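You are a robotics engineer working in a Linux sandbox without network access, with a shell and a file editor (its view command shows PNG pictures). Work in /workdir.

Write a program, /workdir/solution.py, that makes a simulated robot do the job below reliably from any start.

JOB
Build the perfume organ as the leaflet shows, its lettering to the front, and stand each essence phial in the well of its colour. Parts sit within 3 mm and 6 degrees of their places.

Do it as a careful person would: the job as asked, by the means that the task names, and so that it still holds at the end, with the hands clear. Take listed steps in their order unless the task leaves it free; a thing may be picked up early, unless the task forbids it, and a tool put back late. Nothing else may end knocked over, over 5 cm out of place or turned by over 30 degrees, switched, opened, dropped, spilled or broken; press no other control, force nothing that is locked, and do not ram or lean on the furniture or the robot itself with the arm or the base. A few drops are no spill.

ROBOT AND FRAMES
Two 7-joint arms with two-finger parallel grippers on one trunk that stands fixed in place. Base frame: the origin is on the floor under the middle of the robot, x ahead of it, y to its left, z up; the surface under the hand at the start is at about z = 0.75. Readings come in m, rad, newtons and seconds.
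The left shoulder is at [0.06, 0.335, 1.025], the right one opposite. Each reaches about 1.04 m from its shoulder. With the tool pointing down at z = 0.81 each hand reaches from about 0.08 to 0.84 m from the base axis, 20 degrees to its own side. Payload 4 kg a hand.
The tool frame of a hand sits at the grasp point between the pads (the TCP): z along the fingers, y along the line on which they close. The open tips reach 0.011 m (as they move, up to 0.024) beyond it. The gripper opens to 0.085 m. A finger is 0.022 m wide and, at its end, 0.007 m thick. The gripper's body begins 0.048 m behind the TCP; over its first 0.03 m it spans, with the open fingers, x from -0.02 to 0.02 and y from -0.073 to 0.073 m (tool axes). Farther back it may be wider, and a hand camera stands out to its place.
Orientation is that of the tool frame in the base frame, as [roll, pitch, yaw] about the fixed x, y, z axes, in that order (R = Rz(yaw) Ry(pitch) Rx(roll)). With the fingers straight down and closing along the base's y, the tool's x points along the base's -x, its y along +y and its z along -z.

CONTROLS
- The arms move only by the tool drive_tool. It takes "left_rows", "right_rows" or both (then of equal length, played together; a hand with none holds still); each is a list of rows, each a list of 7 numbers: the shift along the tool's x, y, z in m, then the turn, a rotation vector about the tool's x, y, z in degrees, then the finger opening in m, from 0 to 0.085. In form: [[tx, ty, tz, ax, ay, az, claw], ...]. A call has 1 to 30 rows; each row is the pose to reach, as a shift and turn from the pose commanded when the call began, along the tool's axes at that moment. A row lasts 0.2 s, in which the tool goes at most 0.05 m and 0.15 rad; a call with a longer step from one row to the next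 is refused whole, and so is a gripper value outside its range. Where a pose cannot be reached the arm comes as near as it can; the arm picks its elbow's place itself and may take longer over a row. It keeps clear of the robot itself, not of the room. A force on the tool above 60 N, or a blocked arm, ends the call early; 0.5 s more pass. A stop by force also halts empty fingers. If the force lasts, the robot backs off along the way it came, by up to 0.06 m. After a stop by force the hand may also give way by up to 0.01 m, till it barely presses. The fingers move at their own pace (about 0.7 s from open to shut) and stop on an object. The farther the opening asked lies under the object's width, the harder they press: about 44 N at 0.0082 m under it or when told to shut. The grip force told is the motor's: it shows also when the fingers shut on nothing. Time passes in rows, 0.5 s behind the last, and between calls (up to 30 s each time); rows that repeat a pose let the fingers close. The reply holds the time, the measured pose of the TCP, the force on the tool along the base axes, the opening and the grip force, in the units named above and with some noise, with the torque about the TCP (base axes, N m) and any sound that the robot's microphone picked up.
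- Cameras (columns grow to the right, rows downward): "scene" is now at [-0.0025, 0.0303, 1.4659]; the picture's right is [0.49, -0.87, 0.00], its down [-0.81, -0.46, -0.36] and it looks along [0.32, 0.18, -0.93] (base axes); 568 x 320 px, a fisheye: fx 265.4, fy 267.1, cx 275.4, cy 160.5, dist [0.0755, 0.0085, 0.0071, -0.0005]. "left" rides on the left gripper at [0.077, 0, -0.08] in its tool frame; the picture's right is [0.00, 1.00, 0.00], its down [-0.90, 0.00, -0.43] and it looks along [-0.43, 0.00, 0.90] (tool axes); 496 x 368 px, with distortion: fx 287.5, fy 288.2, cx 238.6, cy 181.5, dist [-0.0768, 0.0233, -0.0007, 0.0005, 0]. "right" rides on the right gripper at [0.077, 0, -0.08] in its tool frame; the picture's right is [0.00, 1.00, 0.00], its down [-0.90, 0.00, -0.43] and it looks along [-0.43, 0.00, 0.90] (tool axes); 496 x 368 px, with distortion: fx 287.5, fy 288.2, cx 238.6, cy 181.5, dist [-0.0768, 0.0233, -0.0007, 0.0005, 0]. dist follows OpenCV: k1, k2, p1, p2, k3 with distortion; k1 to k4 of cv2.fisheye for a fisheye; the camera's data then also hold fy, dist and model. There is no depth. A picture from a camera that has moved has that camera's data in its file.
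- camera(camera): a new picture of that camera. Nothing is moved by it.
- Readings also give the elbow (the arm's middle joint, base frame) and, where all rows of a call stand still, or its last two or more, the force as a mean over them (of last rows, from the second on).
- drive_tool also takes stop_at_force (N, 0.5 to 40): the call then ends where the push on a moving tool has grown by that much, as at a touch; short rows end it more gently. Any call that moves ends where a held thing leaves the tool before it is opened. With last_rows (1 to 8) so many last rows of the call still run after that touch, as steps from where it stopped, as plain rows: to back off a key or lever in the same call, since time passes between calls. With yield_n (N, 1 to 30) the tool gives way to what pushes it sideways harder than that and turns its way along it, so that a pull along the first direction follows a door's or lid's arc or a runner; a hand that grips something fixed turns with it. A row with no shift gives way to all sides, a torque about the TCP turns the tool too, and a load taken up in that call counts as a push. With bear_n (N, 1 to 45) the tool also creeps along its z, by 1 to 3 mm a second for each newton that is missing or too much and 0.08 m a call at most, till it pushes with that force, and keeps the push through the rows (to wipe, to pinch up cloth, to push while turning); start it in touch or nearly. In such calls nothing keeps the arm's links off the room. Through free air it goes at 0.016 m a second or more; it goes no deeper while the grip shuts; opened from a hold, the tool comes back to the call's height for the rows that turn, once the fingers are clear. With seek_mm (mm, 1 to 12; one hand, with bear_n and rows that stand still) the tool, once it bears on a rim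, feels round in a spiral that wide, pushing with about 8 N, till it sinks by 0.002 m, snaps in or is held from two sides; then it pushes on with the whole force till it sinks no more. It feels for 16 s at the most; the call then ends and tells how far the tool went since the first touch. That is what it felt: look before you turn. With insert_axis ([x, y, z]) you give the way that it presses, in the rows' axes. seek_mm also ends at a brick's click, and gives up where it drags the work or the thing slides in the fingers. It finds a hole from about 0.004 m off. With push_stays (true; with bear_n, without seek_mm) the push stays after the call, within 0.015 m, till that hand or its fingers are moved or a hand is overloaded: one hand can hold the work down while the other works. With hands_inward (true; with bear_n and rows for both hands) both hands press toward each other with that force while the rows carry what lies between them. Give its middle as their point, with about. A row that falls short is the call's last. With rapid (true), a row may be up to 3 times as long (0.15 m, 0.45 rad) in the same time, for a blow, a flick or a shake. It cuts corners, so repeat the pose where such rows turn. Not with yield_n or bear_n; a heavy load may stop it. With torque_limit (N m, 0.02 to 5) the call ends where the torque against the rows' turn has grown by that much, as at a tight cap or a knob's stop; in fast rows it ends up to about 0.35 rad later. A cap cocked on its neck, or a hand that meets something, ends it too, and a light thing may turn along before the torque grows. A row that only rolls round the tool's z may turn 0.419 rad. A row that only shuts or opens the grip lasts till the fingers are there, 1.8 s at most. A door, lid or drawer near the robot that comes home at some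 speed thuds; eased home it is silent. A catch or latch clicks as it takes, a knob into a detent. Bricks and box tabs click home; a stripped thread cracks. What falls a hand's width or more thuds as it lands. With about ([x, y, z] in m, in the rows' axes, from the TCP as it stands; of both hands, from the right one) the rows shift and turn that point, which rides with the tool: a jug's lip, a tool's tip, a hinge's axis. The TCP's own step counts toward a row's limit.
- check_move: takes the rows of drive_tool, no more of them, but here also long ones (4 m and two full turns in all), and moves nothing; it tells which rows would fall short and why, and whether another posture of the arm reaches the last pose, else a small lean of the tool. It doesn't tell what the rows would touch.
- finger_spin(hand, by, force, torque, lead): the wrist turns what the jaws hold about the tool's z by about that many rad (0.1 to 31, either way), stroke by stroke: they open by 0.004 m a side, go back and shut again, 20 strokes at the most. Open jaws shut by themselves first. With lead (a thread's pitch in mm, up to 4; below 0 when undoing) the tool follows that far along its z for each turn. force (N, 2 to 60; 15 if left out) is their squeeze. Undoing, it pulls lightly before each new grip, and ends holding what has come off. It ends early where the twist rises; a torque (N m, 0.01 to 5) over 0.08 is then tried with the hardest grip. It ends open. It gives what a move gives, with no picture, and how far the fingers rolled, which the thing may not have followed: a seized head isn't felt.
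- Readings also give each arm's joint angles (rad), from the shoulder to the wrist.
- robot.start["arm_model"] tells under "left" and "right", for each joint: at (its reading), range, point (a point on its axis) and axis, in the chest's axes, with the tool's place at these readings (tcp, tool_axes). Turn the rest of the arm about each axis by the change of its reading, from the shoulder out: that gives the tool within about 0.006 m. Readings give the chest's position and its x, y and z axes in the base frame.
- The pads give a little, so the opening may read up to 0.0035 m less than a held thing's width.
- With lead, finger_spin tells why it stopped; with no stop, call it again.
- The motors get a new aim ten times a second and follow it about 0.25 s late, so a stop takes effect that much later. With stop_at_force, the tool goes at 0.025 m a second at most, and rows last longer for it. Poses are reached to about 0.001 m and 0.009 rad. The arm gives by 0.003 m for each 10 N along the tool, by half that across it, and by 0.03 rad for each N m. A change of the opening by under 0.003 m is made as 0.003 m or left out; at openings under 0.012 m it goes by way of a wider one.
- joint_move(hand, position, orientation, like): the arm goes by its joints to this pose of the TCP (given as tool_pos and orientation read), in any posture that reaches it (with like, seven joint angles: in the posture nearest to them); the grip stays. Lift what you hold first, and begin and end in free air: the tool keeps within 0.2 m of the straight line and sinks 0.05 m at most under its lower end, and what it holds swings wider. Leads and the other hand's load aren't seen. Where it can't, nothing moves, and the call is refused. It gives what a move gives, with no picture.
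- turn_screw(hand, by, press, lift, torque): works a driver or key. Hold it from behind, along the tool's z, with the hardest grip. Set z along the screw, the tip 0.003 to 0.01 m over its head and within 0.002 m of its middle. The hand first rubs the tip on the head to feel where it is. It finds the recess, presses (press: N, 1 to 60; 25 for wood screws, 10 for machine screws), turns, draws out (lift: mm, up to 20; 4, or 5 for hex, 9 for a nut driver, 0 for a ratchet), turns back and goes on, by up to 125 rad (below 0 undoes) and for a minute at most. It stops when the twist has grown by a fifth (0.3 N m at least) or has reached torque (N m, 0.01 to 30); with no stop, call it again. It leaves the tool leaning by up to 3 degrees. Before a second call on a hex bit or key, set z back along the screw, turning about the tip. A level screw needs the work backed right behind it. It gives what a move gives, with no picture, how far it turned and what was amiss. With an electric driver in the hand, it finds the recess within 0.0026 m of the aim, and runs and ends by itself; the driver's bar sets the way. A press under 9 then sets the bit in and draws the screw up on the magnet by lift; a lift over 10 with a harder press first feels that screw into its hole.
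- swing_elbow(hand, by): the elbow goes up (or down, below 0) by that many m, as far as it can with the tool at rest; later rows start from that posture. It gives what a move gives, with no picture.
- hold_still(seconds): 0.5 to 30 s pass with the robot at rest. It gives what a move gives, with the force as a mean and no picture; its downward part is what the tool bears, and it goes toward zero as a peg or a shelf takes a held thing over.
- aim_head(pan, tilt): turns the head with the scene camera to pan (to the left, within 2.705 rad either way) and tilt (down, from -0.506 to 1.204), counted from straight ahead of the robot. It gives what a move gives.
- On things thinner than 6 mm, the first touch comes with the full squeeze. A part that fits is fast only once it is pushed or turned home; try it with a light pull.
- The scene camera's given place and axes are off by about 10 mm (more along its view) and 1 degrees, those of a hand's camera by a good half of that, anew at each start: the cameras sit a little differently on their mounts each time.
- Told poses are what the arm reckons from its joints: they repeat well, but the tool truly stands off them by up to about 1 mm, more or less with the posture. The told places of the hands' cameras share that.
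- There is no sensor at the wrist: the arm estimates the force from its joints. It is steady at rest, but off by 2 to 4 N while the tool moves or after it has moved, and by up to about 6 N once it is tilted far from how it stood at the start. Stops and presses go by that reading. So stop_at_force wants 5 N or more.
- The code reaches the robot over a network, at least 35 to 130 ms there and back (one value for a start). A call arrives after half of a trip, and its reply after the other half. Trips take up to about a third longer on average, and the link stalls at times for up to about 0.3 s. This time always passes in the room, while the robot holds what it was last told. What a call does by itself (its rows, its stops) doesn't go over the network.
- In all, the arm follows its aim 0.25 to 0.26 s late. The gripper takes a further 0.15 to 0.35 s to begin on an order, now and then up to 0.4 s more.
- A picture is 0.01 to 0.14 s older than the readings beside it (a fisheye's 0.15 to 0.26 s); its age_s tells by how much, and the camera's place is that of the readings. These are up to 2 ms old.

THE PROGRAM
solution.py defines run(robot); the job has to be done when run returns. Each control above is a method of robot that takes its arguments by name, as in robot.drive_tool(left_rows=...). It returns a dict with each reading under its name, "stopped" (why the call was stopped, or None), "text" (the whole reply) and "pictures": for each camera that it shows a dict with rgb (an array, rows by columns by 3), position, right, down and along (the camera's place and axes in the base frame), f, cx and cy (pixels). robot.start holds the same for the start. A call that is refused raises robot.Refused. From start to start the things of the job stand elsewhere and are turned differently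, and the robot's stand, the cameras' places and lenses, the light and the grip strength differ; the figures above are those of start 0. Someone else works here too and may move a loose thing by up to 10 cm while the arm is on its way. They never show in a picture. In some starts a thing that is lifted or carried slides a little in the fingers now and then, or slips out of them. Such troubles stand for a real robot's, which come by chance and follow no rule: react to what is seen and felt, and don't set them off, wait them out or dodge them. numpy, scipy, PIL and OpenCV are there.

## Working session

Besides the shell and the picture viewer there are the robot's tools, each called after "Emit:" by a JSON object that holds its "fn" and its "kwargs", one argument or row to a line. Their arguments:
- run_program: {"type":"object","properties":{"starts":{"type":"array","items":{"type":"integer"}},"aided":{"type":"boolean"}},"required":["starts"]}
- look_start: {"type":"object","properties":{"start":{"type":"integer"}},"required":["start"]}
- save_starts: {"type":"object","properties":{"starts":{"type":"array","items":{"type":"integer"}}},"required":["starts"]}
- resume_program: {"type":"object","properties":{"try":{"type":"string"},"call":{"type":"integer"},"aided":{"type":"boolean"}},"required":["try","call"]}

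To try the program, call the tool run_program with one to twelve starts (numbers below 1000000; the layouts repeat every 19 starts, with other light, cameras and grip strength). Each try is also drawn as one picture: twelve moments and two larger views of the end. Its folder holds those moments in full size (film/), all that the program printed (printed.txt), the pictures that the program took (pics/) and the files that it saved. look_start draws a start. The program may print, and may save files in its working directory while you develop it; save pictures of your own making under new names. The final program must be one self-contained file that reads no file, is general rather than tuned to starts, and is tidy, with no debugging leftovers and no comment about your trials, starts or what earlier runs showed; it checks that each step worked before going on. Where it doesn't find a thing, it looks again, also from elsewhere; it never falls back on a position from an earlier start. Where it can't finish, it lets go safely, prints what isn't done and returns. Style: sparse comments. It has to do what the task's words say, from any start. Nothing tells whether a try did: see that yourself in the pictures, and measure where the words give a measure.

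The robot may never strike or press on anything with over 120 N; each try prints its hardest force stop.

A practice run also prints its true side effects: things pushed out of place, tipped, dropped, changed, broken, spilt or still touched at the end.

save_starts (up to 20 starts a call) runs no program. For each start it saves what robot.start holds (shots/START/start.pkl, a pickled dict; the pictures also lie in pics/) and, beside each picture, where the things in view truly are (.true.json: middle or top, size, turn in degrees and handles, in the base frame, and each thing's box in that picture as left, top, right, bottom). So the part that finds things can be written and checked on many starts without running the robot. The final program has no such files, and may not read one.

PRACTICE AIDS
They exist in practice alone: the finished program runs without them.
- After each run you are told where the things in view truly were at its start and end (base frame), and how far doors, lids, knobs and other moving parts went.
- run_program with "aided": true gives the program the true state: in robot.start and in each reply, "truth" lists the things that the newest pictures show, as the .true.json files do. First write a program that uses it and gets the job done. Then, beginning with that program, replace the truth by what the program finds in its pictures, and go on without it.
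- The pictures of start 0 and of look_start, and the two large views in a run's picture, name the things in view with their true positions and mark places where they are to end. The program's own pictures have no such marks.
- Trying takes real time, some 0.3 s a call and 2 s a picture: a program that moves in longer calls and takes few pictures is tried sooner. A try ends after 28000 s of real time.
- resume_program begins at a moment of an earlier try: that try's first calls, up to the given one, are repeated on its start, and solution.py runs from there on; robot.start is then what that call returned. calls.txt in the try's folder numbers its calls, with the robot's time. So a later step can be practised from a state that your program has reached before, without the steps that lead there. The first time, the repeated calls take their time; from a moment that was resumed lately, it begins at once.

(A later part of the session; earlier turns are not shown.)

```bash
cd /workdir && cat src/g_arm.py src/h_grips.py
```

```text
class Trouble(Exception):
    """A step did not go as planned; point, if given, is where to look anew."""

    def __init__(self, what, point=None):
        super().__init__(what)
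        self.point = point


class Arm:
    def __init__(self, robot, side):
        self.robot, self.side, self.sign = robot, side, 1 if side == 'left' else -1
        start = robot.start
        chest = pose(start['chest position'], np.transpose(start['chest axes']))
        self.joints = Joints(start['arm_model'][side], chest, self.sign)
        self.eye = Eye()
        self.slant = np.zeros(6)        # how the camera's told pose differs from the tool's readings
        self.note(start)
        self.aim, self.doubt, self.claw = self.told, 0.3, OPEN     # the pose last commanded, as far as known
        self.looks = 0
        self.held, self.grip = None, None
        self.hold, self.origin = None, None     # the held part's pose in the tool's frame, and where it can go back to

    def note(self, reply):
        def read(name):
            return np.array(reply[f'{self.side}_{name}'])
        self.told = pose(read('tool_pos'), Rotation.from_euler('xyz', read('orientation')).as_matrix())
        self.T = moved(self.told, self.slant)
        self.q, self.force, self.width = read('joint angles'), read('contact_force'), float(read('width'))

    def correct(self, by):
        """Takes into account that the tool stands off its readings by this much."""
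        self.eye.bias = self.eye.bias + by
        self.slant[:3] += by

    def play(self, poses, claw=None, **options):
        """Drives through the poses; returns why the arm stopped early, if it did."""
        self.claw = self.claw if claw is None else float(np.clip(claw, 0, OPEN))
        for first in range(0, len(poses), 24):
            part = [moved(T, -self.slant) for T in poses[first:first + 24]]
            rows = [[*d[:3], *np.degrees(d[3:]), self.claw] for d in (offset(self.aim, T) for T in part)]
            try:
                reply = self.robot.drive_tool(**{f'{self.side}_rows': np.array(rows).tolist()}, **options)
            except self.robot.Refused as refusal:
                raise Trouble(f'a move of the {self.side} arm was refused: {refusal}') from None
            self.note(reply)
            miss = offset(part[-1], self.told)
            if reply['stopped'] or 'bear_n' in options or norm(miss[:3]) > 0.012 or norm(miss[3:]) > 0.06:
                self.aim, self.doubt = self.told, 3.0
                self.check_hold('left the tool' in str(reply['stopped']))
                return reply['stopped'] or 'fell short'
            self.doubt += 3.0 * (norm(miss[:3]) > 0.003)
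            share = self.doubt / (self.doubt + 1) * (norm(self.force) < 6)
            self.aim, self.doubt = nudged(part[-1], share * miss), (1 - share) * self.doubt + 0.003
            self.check_hold()
        return None

    def check_hold(self, gone=False):
        if self.held:
            self.held.T = self.T @ self.hold
        if self.held and (gone or self.width < self.grip.width - 0.0045):
            part, self.held = self.held, None
            part.T = part.last = None
            self.fingers(self.grip.opening)
            raise Trouble(f'the {part.name} slipped out of the fingers', self.T[:3, 3])

    def drive(self, poses, retreat=False):
        """Drives through the poses; with retreat, it goes back the way it came if that fails."""
        way = [self.goal, self.goal, *poses]
        stopped = self.play(poses)
        if stopped and retreat:
            last = np.argmin([norm(change(self.T, T) * [1, 1, 1, 0.3, 0.3, 0.3]) for T in way[1:]])
            self.play(between(self.goal, way[last], step=0.012) + way[last::-1])
        if stopped:
            raise Trouble(f'the {self.side} arm stopped: {stopped}')

    def strain(self, T):
        """How awkward the tool pose is for this arm."""
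        wrist = self.joints.wrist(T)
        stretch, heading = norm(wrist), wrap(yaw_of(T) + 180 - EASY * self.sign)
        if stretch > 0.722 or norm(wrist[:2]) < 0.14 or T[2, 2] > -0.4:
            return np.inf
        return np.interp(stretch, (0.62, 0.69, 0.722), (0, 1.4, 4.5)) + (heading / 170) ** 4 + (T[2, 2] + 1) * 3

    def reaches(self, T, room=0.0):
        q = self.joints.posture(T) if self.strain(T) < np.inf else None
        return q is not None and self.joints.room(q) > room

    @property
    def hand(self):
        return Thing(hand_shape(max(self.claw, self.width)), self.T)

    @property
    def goal(self):
        return moved(self.aim, self.slant)

    def line(self, T, step=0.012):
        self.drive(between(self.goal, T, step=step))

    def sink(self, T, step=0.003, force=7, up=Z):
        """Goes down to T, or to a touch; any shift aside is made at once."""
        drop = (self.goal - T)[:3, 3] @ up
        above = shifted(T, max(drop - 0.0015, 0) * up)
        return self.play(between(self.goal, above, step=0.003) + between(above, T, step=step), stop_at_force=force)

    def rise(self, by):
        self.line(shifted(self.goal, by * Z))

    def fingers(self, claw):
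        self.play([self.goal], claw)

    def unwind(self, T):
        """Goes to T by the joints, into an easy posture; for free air only."""
        q = self.joints.posture(T)
        if q is None:
            return
        T = moved(T, -self.slant)
        try:
            self.note(self.robot.joint_move(hand=self.side, position=T[:3, 3].tolist(), like=q.tolist(),
                                            orientation=Rotation.from_matrix(T[:3, :3]).as_euler('xyz').tolist()))
        except self.robot.Refused:
            return
        self.aim, self.doubt = self.told, 1.0
        self.check_hold()

    def look(self, exact=False):
        """exact: after a move straight up or down, which leaves the arm on its commanded pose."""
        view = View(self.robot.camera(camera=self.side)['pictures'][self.side], self.eye, self.width)
        self.looks += 1
        seen(self, view)  # DBG
        self.slant += change(self.T, view.tool) / min(self.looks, 5)
        self.T = view.tool
        if exact:
            self.aim, self.doubt = moved(self.T, -self.slant), 0.0
        return view


# ---------------------------------------------------------------- grips

# T: the tool in the part's frame; sunk: the fingers go into the part's own wells
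Grip = collections.namedtuple('Grip', 'T width opening cost sunk', defaults=[False])
PAD = 0.008                     # from a finger's tip to the middle of its pad
SLIGHT = (0, 15, -15, 30, -30, 42)


def grips(rest, point, width, headings, tilts=SLIGHT, cost=0.0):
    """Roomy and narrow grips with the pads at this point (mm) of a part that rests so, or just clear of the table."""
    found, width = [], width * MM
    for heading, tilt in itertools.product(headings, tilts):
        R, pads = aimed(heading, tilt), apply(rest, np.array(point) * MM)
        pads[2] = max(pads[2], 2.5 * MM + 0.011 * abs(R[2, 0]) + PAD * abs(R[2, 2]))
        T = inverse(rest) @ pose(pads - (tip_reach(width) - PAD) * R[:, 2], R)
        found += [Grip(T, width, width + play, cost + extra + (tilt / 25) ** 2 + 0.3 * (tilt < 0))
                  for play, extra in ((0.014, 0), (0.007, 1.5))]
    return found


UPRIGHT = np.eye(4)
GRIPS = {
    CHEEK: grips(UPRIGHT, (0, 28, 70), 10, [90], (12, 20, 30, 40, 50)) + grips(UPRIGHT, (0, 0, 38), 10, [90], cost=1.5)
    + grips(UPRIGHT, (0, 71, 142), 10, [90, -90], cost=4)
    + [grip for rest in CHEEK.rests[1:] for z in (118, 145) for grip in grips(rest, (0, 72, z), 18, [0, 180], (0, -20))],
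    TIER: [grip for z in (0, 13, 16) for grip in grips(UPRIGHT, (0, 0, z), 44, [0, 180], cost=z / 12)]
    + [grip._replace(opening=0.043, sunk=True) for grip in grips(UPRIGHT, (0, 0, 15), 24, [90, -90], [0], 5.5)[::2]],
    CREST: grips(UPRIGHT, (-32, 0, 30), 12, [0]) + grips(UPRIGHT, (32, 0, 30), 12, [180])
    + [grip for rest in (CREST.rests[1], CREST.rests[1] @ HALF_TURN) for x in (-76, -50, 50, 76)
       for grip in grips(rest, (x, 0, 23), 46, [0, 180], (0, 20, -20), abs(x) / 100)],
    PHIAL: grips(UPRIGHT, (0, 0, 51), 20, [0], SLIGHT + (55,))
    + grips(PHIAL.rests[1], (0, 0, 50), 20, [90], (-35, -45, -55)) + grips(PHIAL.rests[1], (0, 0, 20), 25, [90, -90])
    + grips(PHIAL.rests[1], (0, 0, PHIAL_TOP / 2), PHIAL_TOP, [0, 180], cost=2),
    POT: grips(UPRIGHT, (0, 0, 21), 24, [0], (0, 15, -15)) + grips(UPRIGHT, (0, 0, 23.5), 24, [0], (30, -30, 42, 55))
    + grips(POT.rests[1], (0, 0, 23.5), 24, [90], (-35, -45)) + grips(POT.rests[1], (0, 0, 16), 24, [90, -90]),
}
SPINS = [pose(R=turn(Z, angle)) for angle in range(0, 360, 30)]

# pick, place: poses of the part, which for a round one include how it is spun
Plan = collections.namedtuple('Plan', 'arm grip pick place cost')


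def backed(T, by):
    return shifted(T, -by * T[:3, 2])


def apart(first, second):
    """Whether two hands can take up and leave these grips on one part."""
    def hand(grip, back):
        return Thing(hand_shape(grip.opening), backed(grip.T, back))

    return first.T[:3, 2] @ second.T[:3, 2] < 0.6 and all(
        hand(first, a).distance(apply(other.T, other.shape.skin)) > 0.012
        for a, b in ((0, 0), (0, 0.035), (0.035, 0)) for other in [hand(second, b)])


class Planner:
    """Chooses the arms and the grips that take a part from where it is to another pose with most room."""

    def __init__(self, scene, arms, part, shunned=()):
        self.arms, self.part, self.room, self.shunned = arms, part, Room(scene, part), shunned
        self.grips = sorted(GRIPS[part.shape], key=lambda grip: grip.cost)

    def crowding(self, at, grip):
        """How tight it is for the open hand to come down on the part at this pose."""
        T, hand, shape = at @ grip.T, hand_shape(grip.opening), self.part.shape
        shut = hand_shape(grip.width)
        if min(apply(T, shut.corners)[:, 2].min() - bottom(shape, at), self.room.gap(shut, T)) < 1.5 * MM:
            return np.inf
        least = FAR
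        for up in (0, 0.012, 0.035, HOVER):
            own = FAR if grip.sunk else hand.distance(apply(inverse(shifted(T, up * Z)) @ at, shape.skin))
            least = min(least, self.room.gap(hand, shifted(T, up * Z)), 2 * own)
            if least < 1.5 * MM:
                return np.inf
        raised = shifted(at, 0.016 * Z)
        return 0.008 / least + 12 * self.room.screened(apply(raised, shape.inner), raised @ grip.T)

    def best(self, arm, at, grip):
        """The cost and the spin of the part that are best for this grip."""
        spins = [at @ spin for spin in SPINS] if self.part.shape.period == 0 else [at]
        best = np.inf, None
        penalty = 3 * sum(plan.arm is arm and np.allclose(plan.grip.T[:3, :3], grip.T[:3, :3]) for plan in self.shunned)
        for strain, T in sorted(((arm.strain(shifted(T @ grip.T, HOVER * Z)), T) for T in spins), key=lambda pair: pair[0]):
            if strain < best[0] and abs((T @ grip.T)[2, 1]) < 0.25:
                snagged = not grip.sunk and bottom(hand_shape(grip.opening), T @ grip.T) < self.part.snag
                cost = strain + penalty + 6 * snagged + self.crowding(T, grip)
                if cost < best[0] and arm.reaches(T @ grip.T):
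                    best = cost, T
        return best

    def passable(self, plan):
        start, end = (shifted(T @ plan.grip.T, 0.04 * Z) for T in (plan.pick, plan.place))
        bodies = [(hand_shape(plan.grip.width), np.eye(4)), (self.part.shape, inverse(plan.grip.T))]
        q = plan.arm.joints.posture(start)
        return q is not None and route(self.room, bodies, plan.arm.joints, q, start, end) is not None

    def direct(self, end):
        """One plan that does it, as a list; empty if there is none."""
        found, least = [], np.inf
        for grip, arm in itertools.product(self.grips, self.arms):
            if grip.cost + 1.5 < least:
                first, pick = self.best(arm, self.part.T, grip)
                second, place = self.best(arm, end, grip) if pick is not None else (np.inf, None)
                plan = Plan(arm, grip, pick, place, grip.cost + first + second)
                if plan.cost < least and self.passable(plan):
                    found, least = [plan], plan.cost
        return found

    def handed(self, end):
        """Two plans that pass the part from hand to hand in the air; empty if there are none."""
        def options(at):
            return [Plan(arm, grip, T, T, grip.cost + cost) for grip, arm in itertools.product(self.grips, self.arms)
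                    for cost, T in [self.best(arm, at, grip)] if T is not None]

        pairs = [(a, b) for a, b in itertools.product(options(self.part.T), options(end)) if a.arm is not b.arm]
        for giving, taking in sorted(pairs, key=lambda pair: pair[0].cost + pair[1].cost)[:200]:
            for T in itertools.islice(self.meetings(giving, taking), 3 * apart(giving.grip, taking.grip)):
                plans = [giving._replace(place=T), taking._replace(pick=T)]
                if all(map(self.passable, plans)):
                    return plans
        return []

    def meetings(self, giving, taking):
        """Poses of the part, low and in free air, at which both hands slant down to it from their own sides."""
        a, b, shape = giving.grip.T[:3, 2], taking.grip.T[:3, 2], self.part.shape
        across, up = -giving.arm.sign * unit(a - b), -unit(a + b)
        for z, x, y, yaw in itertools.product(np.arange(0.92, 1.13, 0.04), (0.42, 0.34, 0.5), (0, -0.12, 0.12), (0, 25, -25)):
            R = turn(Z, yaw) @ np.array([np.cross(across, up), across, up])
            T = pose([x, y, z] - R @ shape.ball[0], R)
            tools = [(plan, backed(T @ plan.grip.T, back)) for plan in (giving, taking) for back in (0, HOVER)]
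            if (self.room.leeway(shape, T) > 0.03
                    and all(self.room.leeway(hand_shape(plan.grip.opening), tool) > 0.03 for plan, tool in tools)
                    and all(plan.arm.reaches(tool, 0.25) for plan, tool in tools)):
                yield T
```

```bash
cd /workdir && cat src/i_moves.py src/j_job.py
```

```text
# ---------------------------------------------------------------- getting about and looking

SURVEY = [(0.36, -0.36), (0.52, -0.40), (0.60, -0.24), (0.40, -0.16), (0.34, 0.0), (0.54, 0.0)]
MIDDLE = 0.1                    # the y about which the left arm mirrors the survey
WOOD_SPOTS = np.array([(x, y, BOARD) for x in range(-90, 91, 10) for y in range(-60, 101, 10)]) * MM


class Workshop:
    def __init__(self, robot):
        self.robot, self.scene = robot, Scene()
        self.arms = [Arm(robot, 'right'), Arm(robot, 'left')]

    def other(self, arm):
        return self.arms[arm is self.arms[0]]

    def route(self, arm, end):
        room = Room(self.scene, arm.held, hands=[self.other(arm).hand])
        bodies = [(arm.hand.shape, np.eye(4))] + [(part.shape, arm.hold) for part in [arm.held] if part]
        return route(room, bodies, arm.joints, arm.q, arm.goal, end)

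    def travel(self, arm, end):
        """Takes the hand to this pose; returns whether there was a way."""
        if not self.other(arm).held or arm.held:
            self.park(self.other(arm))
        return self.reach(arm, end)

    def reach(self, arm, end):
        way = self.route(arm, end)
        if way is None or abs(arm.joints.swivel(arm.q) - SWIVEL) > (55 if arm.held else 22):
            self.unwind(arm)
            way = self.route(arm, end)
        if way is not None:
            arm.drive(way, retreat=True)
        return way is not None

    def unwind(self, arm):
        """High above the table, brings the arm into an easy posture."""
        high = arm.joints.perch(arm.goal, 1.13)
        way = self.route(arm, high)
        # Out of a tight spot it feels its way up, then rights the tool.
        for T in (shifted(arm.goal, 0.04 * Z), pose(arm.goal[:3, 3] + 0.14 * Z, high[:3, :3])):
            if way is None and arm.goal[2, 3] < 1.1:
                dbg(' NOTE escape', arm.side, arm.goal[:3, 3] * 1000)  # DBG
                arm.play(between(arm.goal, T, step=0.005), stop_at_force=10)
                way = self.route(arm, high)
        if way is not None:
            arm.drive(way, retreat=True)
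            dbg(' NOTE unwind', arm.side, arm.held.name) if arm.held else 0  # DBG
            arm.unwind(high)

    def park(self, arm):
        spot = pose([0.42, 0.56 * arm.sign, 1.12], aimed(180))
        if norm(arm.T[:3, 3] - spot[:3, 3]) > 0.03 and not self.reach(arm, spot):
            raise Trouble(f'the {arm.side} arm finds no way aside')

    def inspect(self, arm, point, distance, headings):
        """Pictures of a point from several sides."""
        views, room = [], Room(self.scene)
        for heading in headings:
            for farther, tilt in itertools.product((0, 0.03, 0.07, 0.12, 0.18), (0, -20, 20, 35)):
                T = watching(point, distance + farther, aimed(heading * arm.sign, tilt))
                if arm.strain(T) < 4 and room.leeway(hand_shape(OPEN), T) > 0.02 and arm.reaches(T):
                    if self.travel(arm, T):
                        views.append(arm.look())
                    break
        return views

    def sweep(self, arm, shift=0.0):
        """Pictures of this arm's side of the table, from straight above."""
        views, R = [], aimed(90 * arm.sign, -25)
        for x, y in SURVEY:
            eye = np.array([x + shift, MIDDLE - y if arm.sign > 0 else y, 1.2])
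            if self.travel(arm, pose(eye - R @ MOUNT[:3, 3], R)):
                views.append(arm.look())
        return views

    def acquaint(self, arm):
        """Pictures of this arm's side and of the base, and the base's pose in each; they calibrate its camera."""
        views, base, height = [], self.scene.base, self.scene.level
        for shift in (0.0, 0.08, -0.08):
            views += self.sweep(arm, shift)
            near = find_base(views, height)
            if near is not None:
                views += self.inspect(arm, near[:3, 3] + 0.02 * Z, 0.4, (20, 110, 190, 260))
                sightings = {view: inverse(view.T) @ found.T for view in views for found in base_near(view, near, height)}
                base.T = level(near)
                if calibrate(arm.eye, base, sightings) > 4:
                    woods = [view.colour(apply(base.T, WOOD_SPOTS)) for view in sightings]
                    arm.eye.gain = BASE_RGB / np.median([wood for wood in woods if wood is not None], 0)
                    return views, sightings
        raise Trouble('the base is not found')

    def survey(self):
        """Finds everything, and calibrates both hand cameras on the base."""
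        scene, base, views, sightings = self.scene, self.scene.base, [], {}
        for arm in self.arms:
            own, sightings[arm] = self.acquaint(arm)
            views += own
        scene.level = base.T[2, 3]
        scene.search(views)
        places = {}
        for arm in self.arms[::-1]:
            for view in self.inspect(arm, base.T[:3, 3] + 0.02 * Z, 0.21, (260, 190, 110, 20)):
                sightings[arm][view] = inverse(view.T) @ base.T
            calibrate(arm.eye, base, sightings[arm])
            dbg('cal', arm.side, len(sightings[arm]), offset(np.eye(4), arm.eye.fix) * 1000, base.T[:3, 3] * 1000, yaw_of(base.T))  # DBG
            places[arm] = base.T[:3, 3]
        for arm in self.arms:
            gap = places[self.other(arm)] - places[arm]
            if norm(gap) < 4 * MM:
                arm.correct(gap / 2)
                base.T = pose(places[arm] + gap / 2, base.T[:3, :3])
        scene.level = base.T[2, 3]

# ---------------------------------------------------------------- handling the parts

# how far a part sinks into its seat
DEPTH = {CHEEK: 9 * MM, TIER: 12 * MM, CREST: 12 * MM, PHIAL: 12 * MM, POT: 8 * MM}
# how far above its grip the finger tips are still clear of a part
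BRINK = {CHEEK: 0.04, TIER: 0.022, CREST: 0.032, PHIAL: 0.023, POT: 0.055}
FIRM = (0.001, 0.001, 0.001, 0.002, 0.006, 0.002)
TIPPED = (0.001, 0.001, 0.001, 0.002, 0.04, 0.002)
SLID = (0.006, 0.001, 0.006, 0.003, 0.15, 0.003)
SEATED = (0.0015, 0.0015, 0.0005, 0.001, 0.001, 0.005)
STAIRS = cheek_shape(sides=())      # a held cheek's sides are lost against the channel behind it


def slides(shape):
    """Ways in which a part may have slid between the pads; a tall, flat one can go far and still be held."""
    depths = range(0, {CHEEK: 30, CREST: 18}.get(shape, 6) + 1, 6)
    return [pose([x * MM, 0, z * MM], turn(Y, angle)) for x in (-5, 0, 5) for z in depths for angle in (-14, -7, 0, 7, 14)]


class Fitter(Workshop):
    def __init__(self, robot):
        super().__init__(robot)
        self.doubted, self.misses = set(), collections.Counter()

    def sight(self, arm, part, earlier=(), exact=True):
        """Looks whether the part is still there and measures it anew; returns the pictures that agree on it."""
        scene, views, hands = self.scene, [arm.look(exact)], [self.other(arm).hand]
        T = scene.confirm(part, views, hands)
        if T is None:
            point = part.middle
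            scene.put(part, None)
            raise Trouble(f'the {part.name} is not where it was', point)
        if earlier and norm(change(part.T, T)[:2]) < 2 * MM:
            views += earlier
            T = fit(part.shape, part.T, views, scene.known(part) + hands, STANDING).T
        part.T = T
        return views

    def check_neighbours(self, part, view):
        """A loose thing that has left its place may now stand in the hand's way."""
        scene = self.scene
        for thing in scene.known(part, scene.leaflet, scene.base):
            near = norm(thing.middle - part.middle) < 0.14 + thing.shape.ball[1]
            if near and not thing.placed and (thing, part) not in self.doubted and scene.shown(thing, view):
                found = fit(thing.shape, thing.T, [view], scene.known(thing), STANDING, reaches=WIDE)
                dbg('    nb', thing.name, view.n, '%.2f' % found.support, found.count)  # DBG
                if found.support < 0.33 and found.count > 40:
                    self.doubted.add((thing, part))
                    raise Trouble(f'the {thing.name} is not where it was', thing.middle)

    def grasp(self, part, plan, up=Z):
        """Closes the fingers on the part, coming down the direction up."""
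        arm, grip = plan.arm, plan.grip

        def tool(height):
            return shifted(part.T @ grip.T, height * up)

        if not self.travel(arm, tool(HOVER)):
            raise Trouble(f'no way to the {part.name}')
        arm.fingers(grip.opening)
        start, views = arm.goal, self.sight(arm, part, exact=False)
        self.check_neighbours(part, views[0])
        try:
            arm.line(tool(BRINK[part.shape]), 0.015)
            start, views = arm.goal, self.sight(arm, part, views)
            if arm.sink(tool(0), up=up):
                if (arm.T - tool(0))[:3, 3] @ up > 3 * MM:
                    part.snag = bottom(arm.hand.shape, arm.T) + 2 * MM
                    raise Trouble(f'the fingers meet something at the {part.name}', part.middle)
                arm.line(shifted(arm.T, 3 * MM * up))
            self.sight(arm, part, views)
            arm.fingers(0)
            dbg(' grip %.1f' % (arm.width * 1000), arm.force)  # DBG
            if abs(arm.width - grip.width + 0.001) > 0.003:
                arm.fingers(grip.opening)
                raise Trouble(f'the {part.name} is not in the fingers', part.middle)
        except Trouble:
            arm.play(between(arm.goal, start, step=0.012))
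            raise
        # The pads centre the part and square it up.
        slip = offset(part.T @ grip.T, arm.T) * [1, 0, 1, 0, 1, 0]
        arm.held, arm.grip, arm.hold = part, grip, inverse(nudged(grip.T, slip))

    def pick(self, part, plan):
        part.T = plan.pick
        self.grasp(part, plan)
        plan.arm.origin, part.snag = part.T, 0.0
        plan.arm.line(shifted(plan.arm.goal, 0.03 * Z), 0.008)

    def gauge(self, arm, spread=FIRM, exact=True):
        """Looks how the held part sits in the fingers, where it may have slid."""
        view, part = arm.look(exact), arm.held
        shape = STAIRS if part.shape is CHEEK and arm.hold[0, 1] < -0.5 else part.shape
        found = refit(shape, view.tool @ arm.hold, [view], self.scene.known(part), spread, SLID,
                      [view.tool @ slide @ arm.hold for slide in slides(part.shape)], view.tool)
        d = offset(view.tool, found.T @ inverse(arm.hold)) * 1000  # DBG
        dbg(' SLID' if norm(d[:3]) > 2 or abs(d[4]) > 20 else ' hand', view.n, '%.2f %.2f %d %s' % (found.support, found.weakest, found.count, d))  # DBG
        part.T, arm.hold = found.T, inverse(view.tool) @ found.T
        keep(view, part.name + ' held', [part], [])  # DBG
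        return view, found

    def hand_over(self, part, giving, taking):
        giver, taker = giving.arm, taking.arm
        if not self.travel(giver, giving.place @ giving.grip.T):
            raise Trouble(f'no way for the {part.name}')
        self.gauge(giver, (0.002, 0.002, 0.002, 0.03, 0.01, 0.004))
        self.grasp(part, taking, -(part.T @ taking.grip.T)[:3, 2])
        giver.held = taker.origin = None
        giver.fingers(giver.grip.opening)
        giver.line(backed(giver.goal, HOVER))

    def place(self, part, plan):
        arm, scene, seat = plan.arm, self.scene, part.on
        spin, depth = pose(R=(inverse(part.home) @ plan.place)[:3, :3]), DEPTH[part.shape]
        room, aside = Room(scene, part), np.zeros(3)
        aside += BIAS(part)  # DBG

        def tool(up, forward=0.0):
            return shifted(part.home @ shifted(spin, aside - forward * Y) @ inverse(arm.hold), up * Z)

        def seated():
            """A long part that catches at one end tips in the fingers while the hand sinks on."""
            if part.shape.period:
                self.gauge(arm, TIPPED, exact=False)
            dbg(' high %.1f' % (1000 * apply(part.T - part.home @ spin, part.shape.corners)[:, 2].max()), offset(part.home @ spin, part.T) * 1000) if part.shape.period else 0  # DBG
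            return apply(part.T - part.home @ spin, part.shape.corners)[:, 2].max() < depth / 2

        def align():
            view, held = self.gauge(arm)
            if held.support < 0.4 and held.count > 70 and not self.misses[part]:
                self.misses[part] += 1
                raise Trouble(f'the {part.name} sits askew in the fingers')
            shape, others = scene.body(seat)
            found = fit(shape, seat.T, [view], others, SEATED)
            dbg(' seat', '%.2f' % found.support, found.count, change(seat.T, found.T) * 1000)  # DBG
            keep(view, part.name + ' place', [part, Thing(seat.shape, found.T)], scene.known())  # DBG
            if found.support < 0.42 and found.count > 20:
                raise Trouble(f'the {seat.name} is not where it was', seat.middle)
            scene.put(seat, found.T)
            if min(room.gap(hand_shape(arm.grip.opening), tool(up)) for up in (0, depth, 0.03)) < 0.5 * MM:
                raise Trouble(f'the {part.name} has slid too far in the fingers')

        wide = 0.008 * (part.shape is TIER)     # to come down clear of the step behind it
        if not self.travel(arm, tool(depth + 0.05, wide)):
            raise Trouble(f'no way for the {part.name}')
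        for attempt in range(4):
            arm.line(tool(depth + 0.035, wide))
            align()
            arm.drive(between(arm.goal, tool(depth + 0.02), step=0.012, angle=0.06))
            arm.sink(tool(depth + 0.004))
            align()
            arm.sink(tool(-0.003), step=MM, force=6)
            o = offset(tool(0) @ arm.hold, arm.T @ arm.hold) * 1000  # DBG
            done = seated()
            dbg(' in' if done else ' BLOCKED', o, arm.force, str(self.robot.stop)[:18])  # DBG
            if not done and (attempt or part.shape not in (TIER, CREST)):
                arm.play([arm.goal] * 3, bear_n=6, seek_mm=min(2 + attempt // 2 + self.misses[part], 4), insert_axis=(-arm.T[2, :3]).tolist())
                dbg(' SEEK', offset(tool(0) @ arm.hold, arm.T @ arm.hold) * 1000, arm.force, str(self.robot.stop)[:60])  # DBG
                done = seated()
            if done:
                break
            if part.shape is CHEEK:
                aside -= 0.015 * offset(part.home, part.T)[3] * Y       # away from the end that caught
            arm.rise(0.012)
        else:
            self.misses[part] += 1
            raise Trouble(f'the {part.name} does not go in', seat.middle)
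        self.release(arm, part.home @ spin)
        if not part.placed:
            part.T = part.home @ spin
            raise Trouble(f'the {part.name} needs a look from all sides', part.middle)

    def release(self, arm, T):
        part, arm.held = arm.held, None
        part.T = T
        arm.fingers(arm.grip.opening)
        arm.rise(HOVER)
        self.sight(arm, part)

    def set_down(self, arm, places):
        """Leaves the held part at the first of these poses that the arm gets to; returns whether there was one."""
        T = next((T for T in places if self.travel(arm, shifted(T @ inverse(arm.hold), 0.05 * Z))), None)
        if T is not None:
            arm.line(shifted(T @ inverse(arm.hold), 0.035 * Z))
            self.gauge(arm)
            arm.sink(shifted(T @ inverse(arm.hold), -0.003 * Z), step=0.002, force=6)
            self.release(arm, T)
        return T is not None

    def lower(self, arm):
        """Leaves the held part on whatever is under it."""
        part = arm.held
        arm.sink(shifted(arm.goal, (self.scene.level - 2 * MAT - bottom(part.shape, part.T)) * Z), force=6)
        self.release(arm, part.T)
```

```bash
cd /workdir && cat src/k_job.py; cat dev/dbg.py
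```

```text
# ---------------------------------------------------------------- the job

TRIES = 6
FORECOURT = [(x * MM, -0.092, BOARD * MM) for x in (-60, 60, -110, 110)]      # free places on the base


class Job(Fitter):
    def __init__(self, robot):
        super().__init__(robot)
        self.tries, self.hunts = collections.Counter(), collections.Counter()
        self.shunned = collections.defaultdict(list)
        self.plots, self.spots = [], []         # the level places where tiers and phials have stood

    def relocate(self, point):
        """Looks round a point anew."""
        scene = self.scene
        arm = min(self.arms, key=lambda arm: -arm.sign * (point[1] - MIDDLE / 2))
        spot = np.r_[point[:2], np.clip(point[2] - 0.03, scene.level, scene.level + 0.08)]
        scene.review(self.inspect(arm, spot, 0.3, (20, 70, 110, 160, 200, 290)), around(pose(spot), 0.22))

    def hunt(self, thing):
        """Looks closely where a missing thing was glimpsed and, failing that, over the whole table."""
        dbg(' sweep for', thing.name, thing.lead)  # DBG
        self.hunts[thing] += 1
        if thing.lead is not None:
            self.relocate(thing.lead)
        if thing.T is None:
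            shift = (0.08, 0.0, -0.08)[self.hunts[thing] % 3]
            self.scene.review([view for arm in self.arms for view in self.sweep(arm, shift)])

    def spare_places(self, part):
        """Poses for the part on a free, level spot: standing, or a round one also lying."""
        shape, base, room = part.shape, self.scene.base, Room(self.scene, part)
        spots, rests = list(self.plots), [UPRIGHT, HALF_TURN]
        if base.T is not None and shape is CHEEK:
            spots.append(base.T @ pose(np.array([0, CHANNEL_Y, BOARD]) * MM))
        if not shape.period:
            spots = [T @ pose(x * X) for T in spots for x in (-0.08, 0, 0.08)] + self.spots
            spots += [base.T @ pose(spot) for spot in FORECOURT if base.T is not None]
            rests = [UPRIGHT] + [pose(R=turn(Z, yaw)) @ shape.rests[1] for yaw in (0, 180, 90, 270)]
        for rest in rests:
            poses = [spot @ shifted(rest, -apply(rest, shape.ball[0]) * [1, 1, 0]) for spot in spots]
            gaps = [room.gap(shape, shifted(T, 0.02 * Z)) * (norm(change(part.T, T)[:3]) > 0.03) for T in poses]
            yield from [poses[i] for i in np.argsort(gaps)[::-1][:4] if gaps[i] > 0.015]

    def loose_near(self, part, poses, reach):
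        """The loose phials and pot that come this near to the part at any of these poses, nearest first."""
        points = np.vstack([apply(T, part.shape.skin) for T in poses])
        loose = [other for other in self.scene.known(part) if not other.shape.period and not other.placed]
        return sorted((other for other in loose if other.distance(points) < reach), key=lambda other: other.distance(points))

    def set_aside(self, parts):
        """Moves the first of these that can be moved to a spare place; returns whether there was one."""
        for part in parts:
            planner = Planner(self.scene, self.arms, part, self.shunned[part])
            for T in self.spare_places(part):
                for plan in planner.direct(T):
                    dbg(part.name, 'NOTE aside', plan.arm.side, T[:3, 3] * 1000, 'call', calls())  # DBG
                    self.pick(part, plan)
                    return self.set_down(plan.arm, [plan.place])
        return False

    def fit_part(self, part):
        start, home = part.T, part.home
        in_the_way = self.loose_near(part, [shifted(home, up * Z) for up in (-0.06, -0.03, 0, 0.03)], 2 * MM)
        if in_the_way:
            if not self.set_aside(in_the_way):
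                raise Trouble(f'the {in_the_way[0].name} is in the way', in_the_way[0].middle)
            return
        planner = Planner(self.scene, self.arms, part, self.shunned[part])
        plans = planner.direct(home) or planner.handed(home)
        if not plans:
            if not self.set_aside(self.loose_near(part, [start, home], FAR)[:2] + [part]):
                raise Trouble(f'no grip for the {part.name}', part.middle)
            return
        dbg(part.name, *['%s %.1f' % (plan.arm.side, plan.cost) for plan in plans], 'call', calls())  # DBG
        if part.shape in (TIER, PHIAL) and lean_of(start) < 1 and start[2, 3] < self.scene.level + 3 * MM:
            (self.plots if part.shape is TIER else self.spots).append(start)
        try:
            self.pick(part, plans[0])
            if len(plans) > 1:
                self.hand_over(part, *plans)
            self.place(part, plans[-1])
        except Trouble:
            self.shunned[part] += plans * (part.T is not None)
            raise

    def next_part(self):
        """The part that is due by the leaflet's order, passing over those that were tried too often."""
        scene = self.scene
        for step in scene.steps:
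            due = [part for part in step if part.ready and not part.placed and not scene.bears(part) and self.tries[part] < TRIES]
            if due:
                return min(due, key=lambda part: self.tries[part] // 2)
        return None

    def empty_hands(self):
        for arm in self.arms:
            if arm.held:
                planner = Planner(self.scene, self.arms, arm.held)
                spare = (T for at in self.spare_places(arm.held) for T in planner.best(arm, at, arm.grip)[1:] if T is not None)
                if not self.set_down(arm, itertools.chain([arm.origin] * (arm.origin is not None), spare)):
                    self.lower(arm)

    def build(self):
        scene, doubts, checked, troubles = self.scene, [], None, collections.Counter()
        while max(troubles.values(), default=0) <= TRIES:
            try:
                self.empty_hands()
                while doubts:
                    self.relocate(doubts.pop())
                part = self.next_part()
                lost = [thing for thing in scene.missing() if self.hunts[thing] < (TRIES if thing in (part, scene.base) else 2)]
                if lost:
                    self.hunt(lost[0])
                elif part is not None:
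                    self.tries[part] += 1
                    if part.T is not None:
                        self.fit_part(part)
                elif checked != self.tries and scene.base.T is not None:
                    checked = self.tries.copy()
                    dbg('look over', 'call', calls())  # DBG
                    self.relocate(apply(scene.base.T, [0, 0.02, 0.12]))
                else:
                    return
            except Trouble as trouble:
                dbg('TROUBLE', calls(), trouble.args, self.robot.stop)  # DBG
                print(trouble)
                troubles[str(trouble)] += 1
                doubts += [trouble.point] * (trouble.point is not None)

    def finish(self):
        """Leaves the hands empty and clear, and tells what is not done."""
        for step in (self.empty_hands, *(functools.partial(self.park, arm) for arm in self.arms)):
            try:
                step()
            except Trouble as trouble:
                print(trouble)
        left = [part.name for part in self.scene.parts if not part.placed]
        print('Not in place: ' + ', '.join(left) if left else 'The perfume organ is built and filled.')


def run(robot):
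    job = Job(robot)
    try:
        job.survey()
        job.build()
    except Trouble as trouble:
        print(trouble)
    job.finish()

# ---- development only
import pickle, time, traceback
np.set_printoptions(precision=1,suppress=True,linewidth=200)
_T=[]; _L=[]; _V=[]; _K=[]; _N=[0,0]; _R=[None]
def dbg(*a): _L.append(' '.join(str(x) for x in a))
def calls(): return _N[0]
def seen(arm,view):
    view.n=len(_V); p=dict(_R[0]); p['rgb']=cv2.imencode('.png',p['rgb'])[1]
    _V.append(dict(side=arm.side,pic=p,width=arm.width,fix=arm.eye.fix,bias=arm.eye.bias,gain=arm.eye.gain,call=_N[0],told=arm.told,q=arm.q,world={t.name:t.T for t in _J[0].scene.things},held=arm.held and arm.held.name,grip=arm.hold))
def keep(view,label,things,others):
    nm={BASE:'BASE',CHEEK:'CHEEK',TIER:'TIER',CREST:'CREST',PHIAL:'PHIAL',POT:'POT',LEAFLET:'LEAFLET'}
    _K.append((view.n,label,[(nm[t.shape],t.T) for t in things]))
class _Spy:
    def __init__(s,r): s.r=r; s.start=r.start; s.Refused=r.Refused; s.truth={}
    def __getattr__(s,n):
        def f(**k):
            rep=getattr(s.r,n)(**k); _N[0]+=1
            if n=='camera': _R[0]=rep['pictures'][k['camera']]
            if 'sound' in rep['text'].lower() or 'thud' in rep['text'].lower(): dbg('  SOUND',_N[0],[l for l in rep['text'].split('\n') if 'sound' in l.lower() or 'thud' in l.lower()])
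            if 'out of reach' in rep['text']: dbg('  NOTE SHORT',_N[0],[l for l in rep['text'].split('\n') if 'out of reach' in l])
            s.last=rep; s.stop=rep.get('stopped') if n!='camera' else getattr(s,'stop',None); _T.append((_N[0],n,rep.get('time_s'),rep.get('stopped'),[rep.get(a+b) for a in ('left_','right_') for b in ('tool_pos','width','contact_force')])); _N[1]=rep.get('time_s',_N[1])
            return rep
        return f
_J=[None]; _init=Job.__init__
def _i(self,robot): _J[0]=self; _init(self,robot)
Job.__init__=_i
_run=run
def run(robot):
    t0=time.time()
    try: _run(_Spy(robot))
    except Exception: dbg(traceback.format_exc()); print(traceback.format_exc()[-600:])
    print('calls',_N[0],'sim',_N[1],'pics',len(_V),'real %.0f'%(time.time()-t0))
    open('log.txt','w').write('\n'.join(_L)+'\n'); pickle.dump(dict(views=_V,keep=_K,calls=_T),open('views.pkl','wb'))
def BIAS(part): return np.zeros(3)
```

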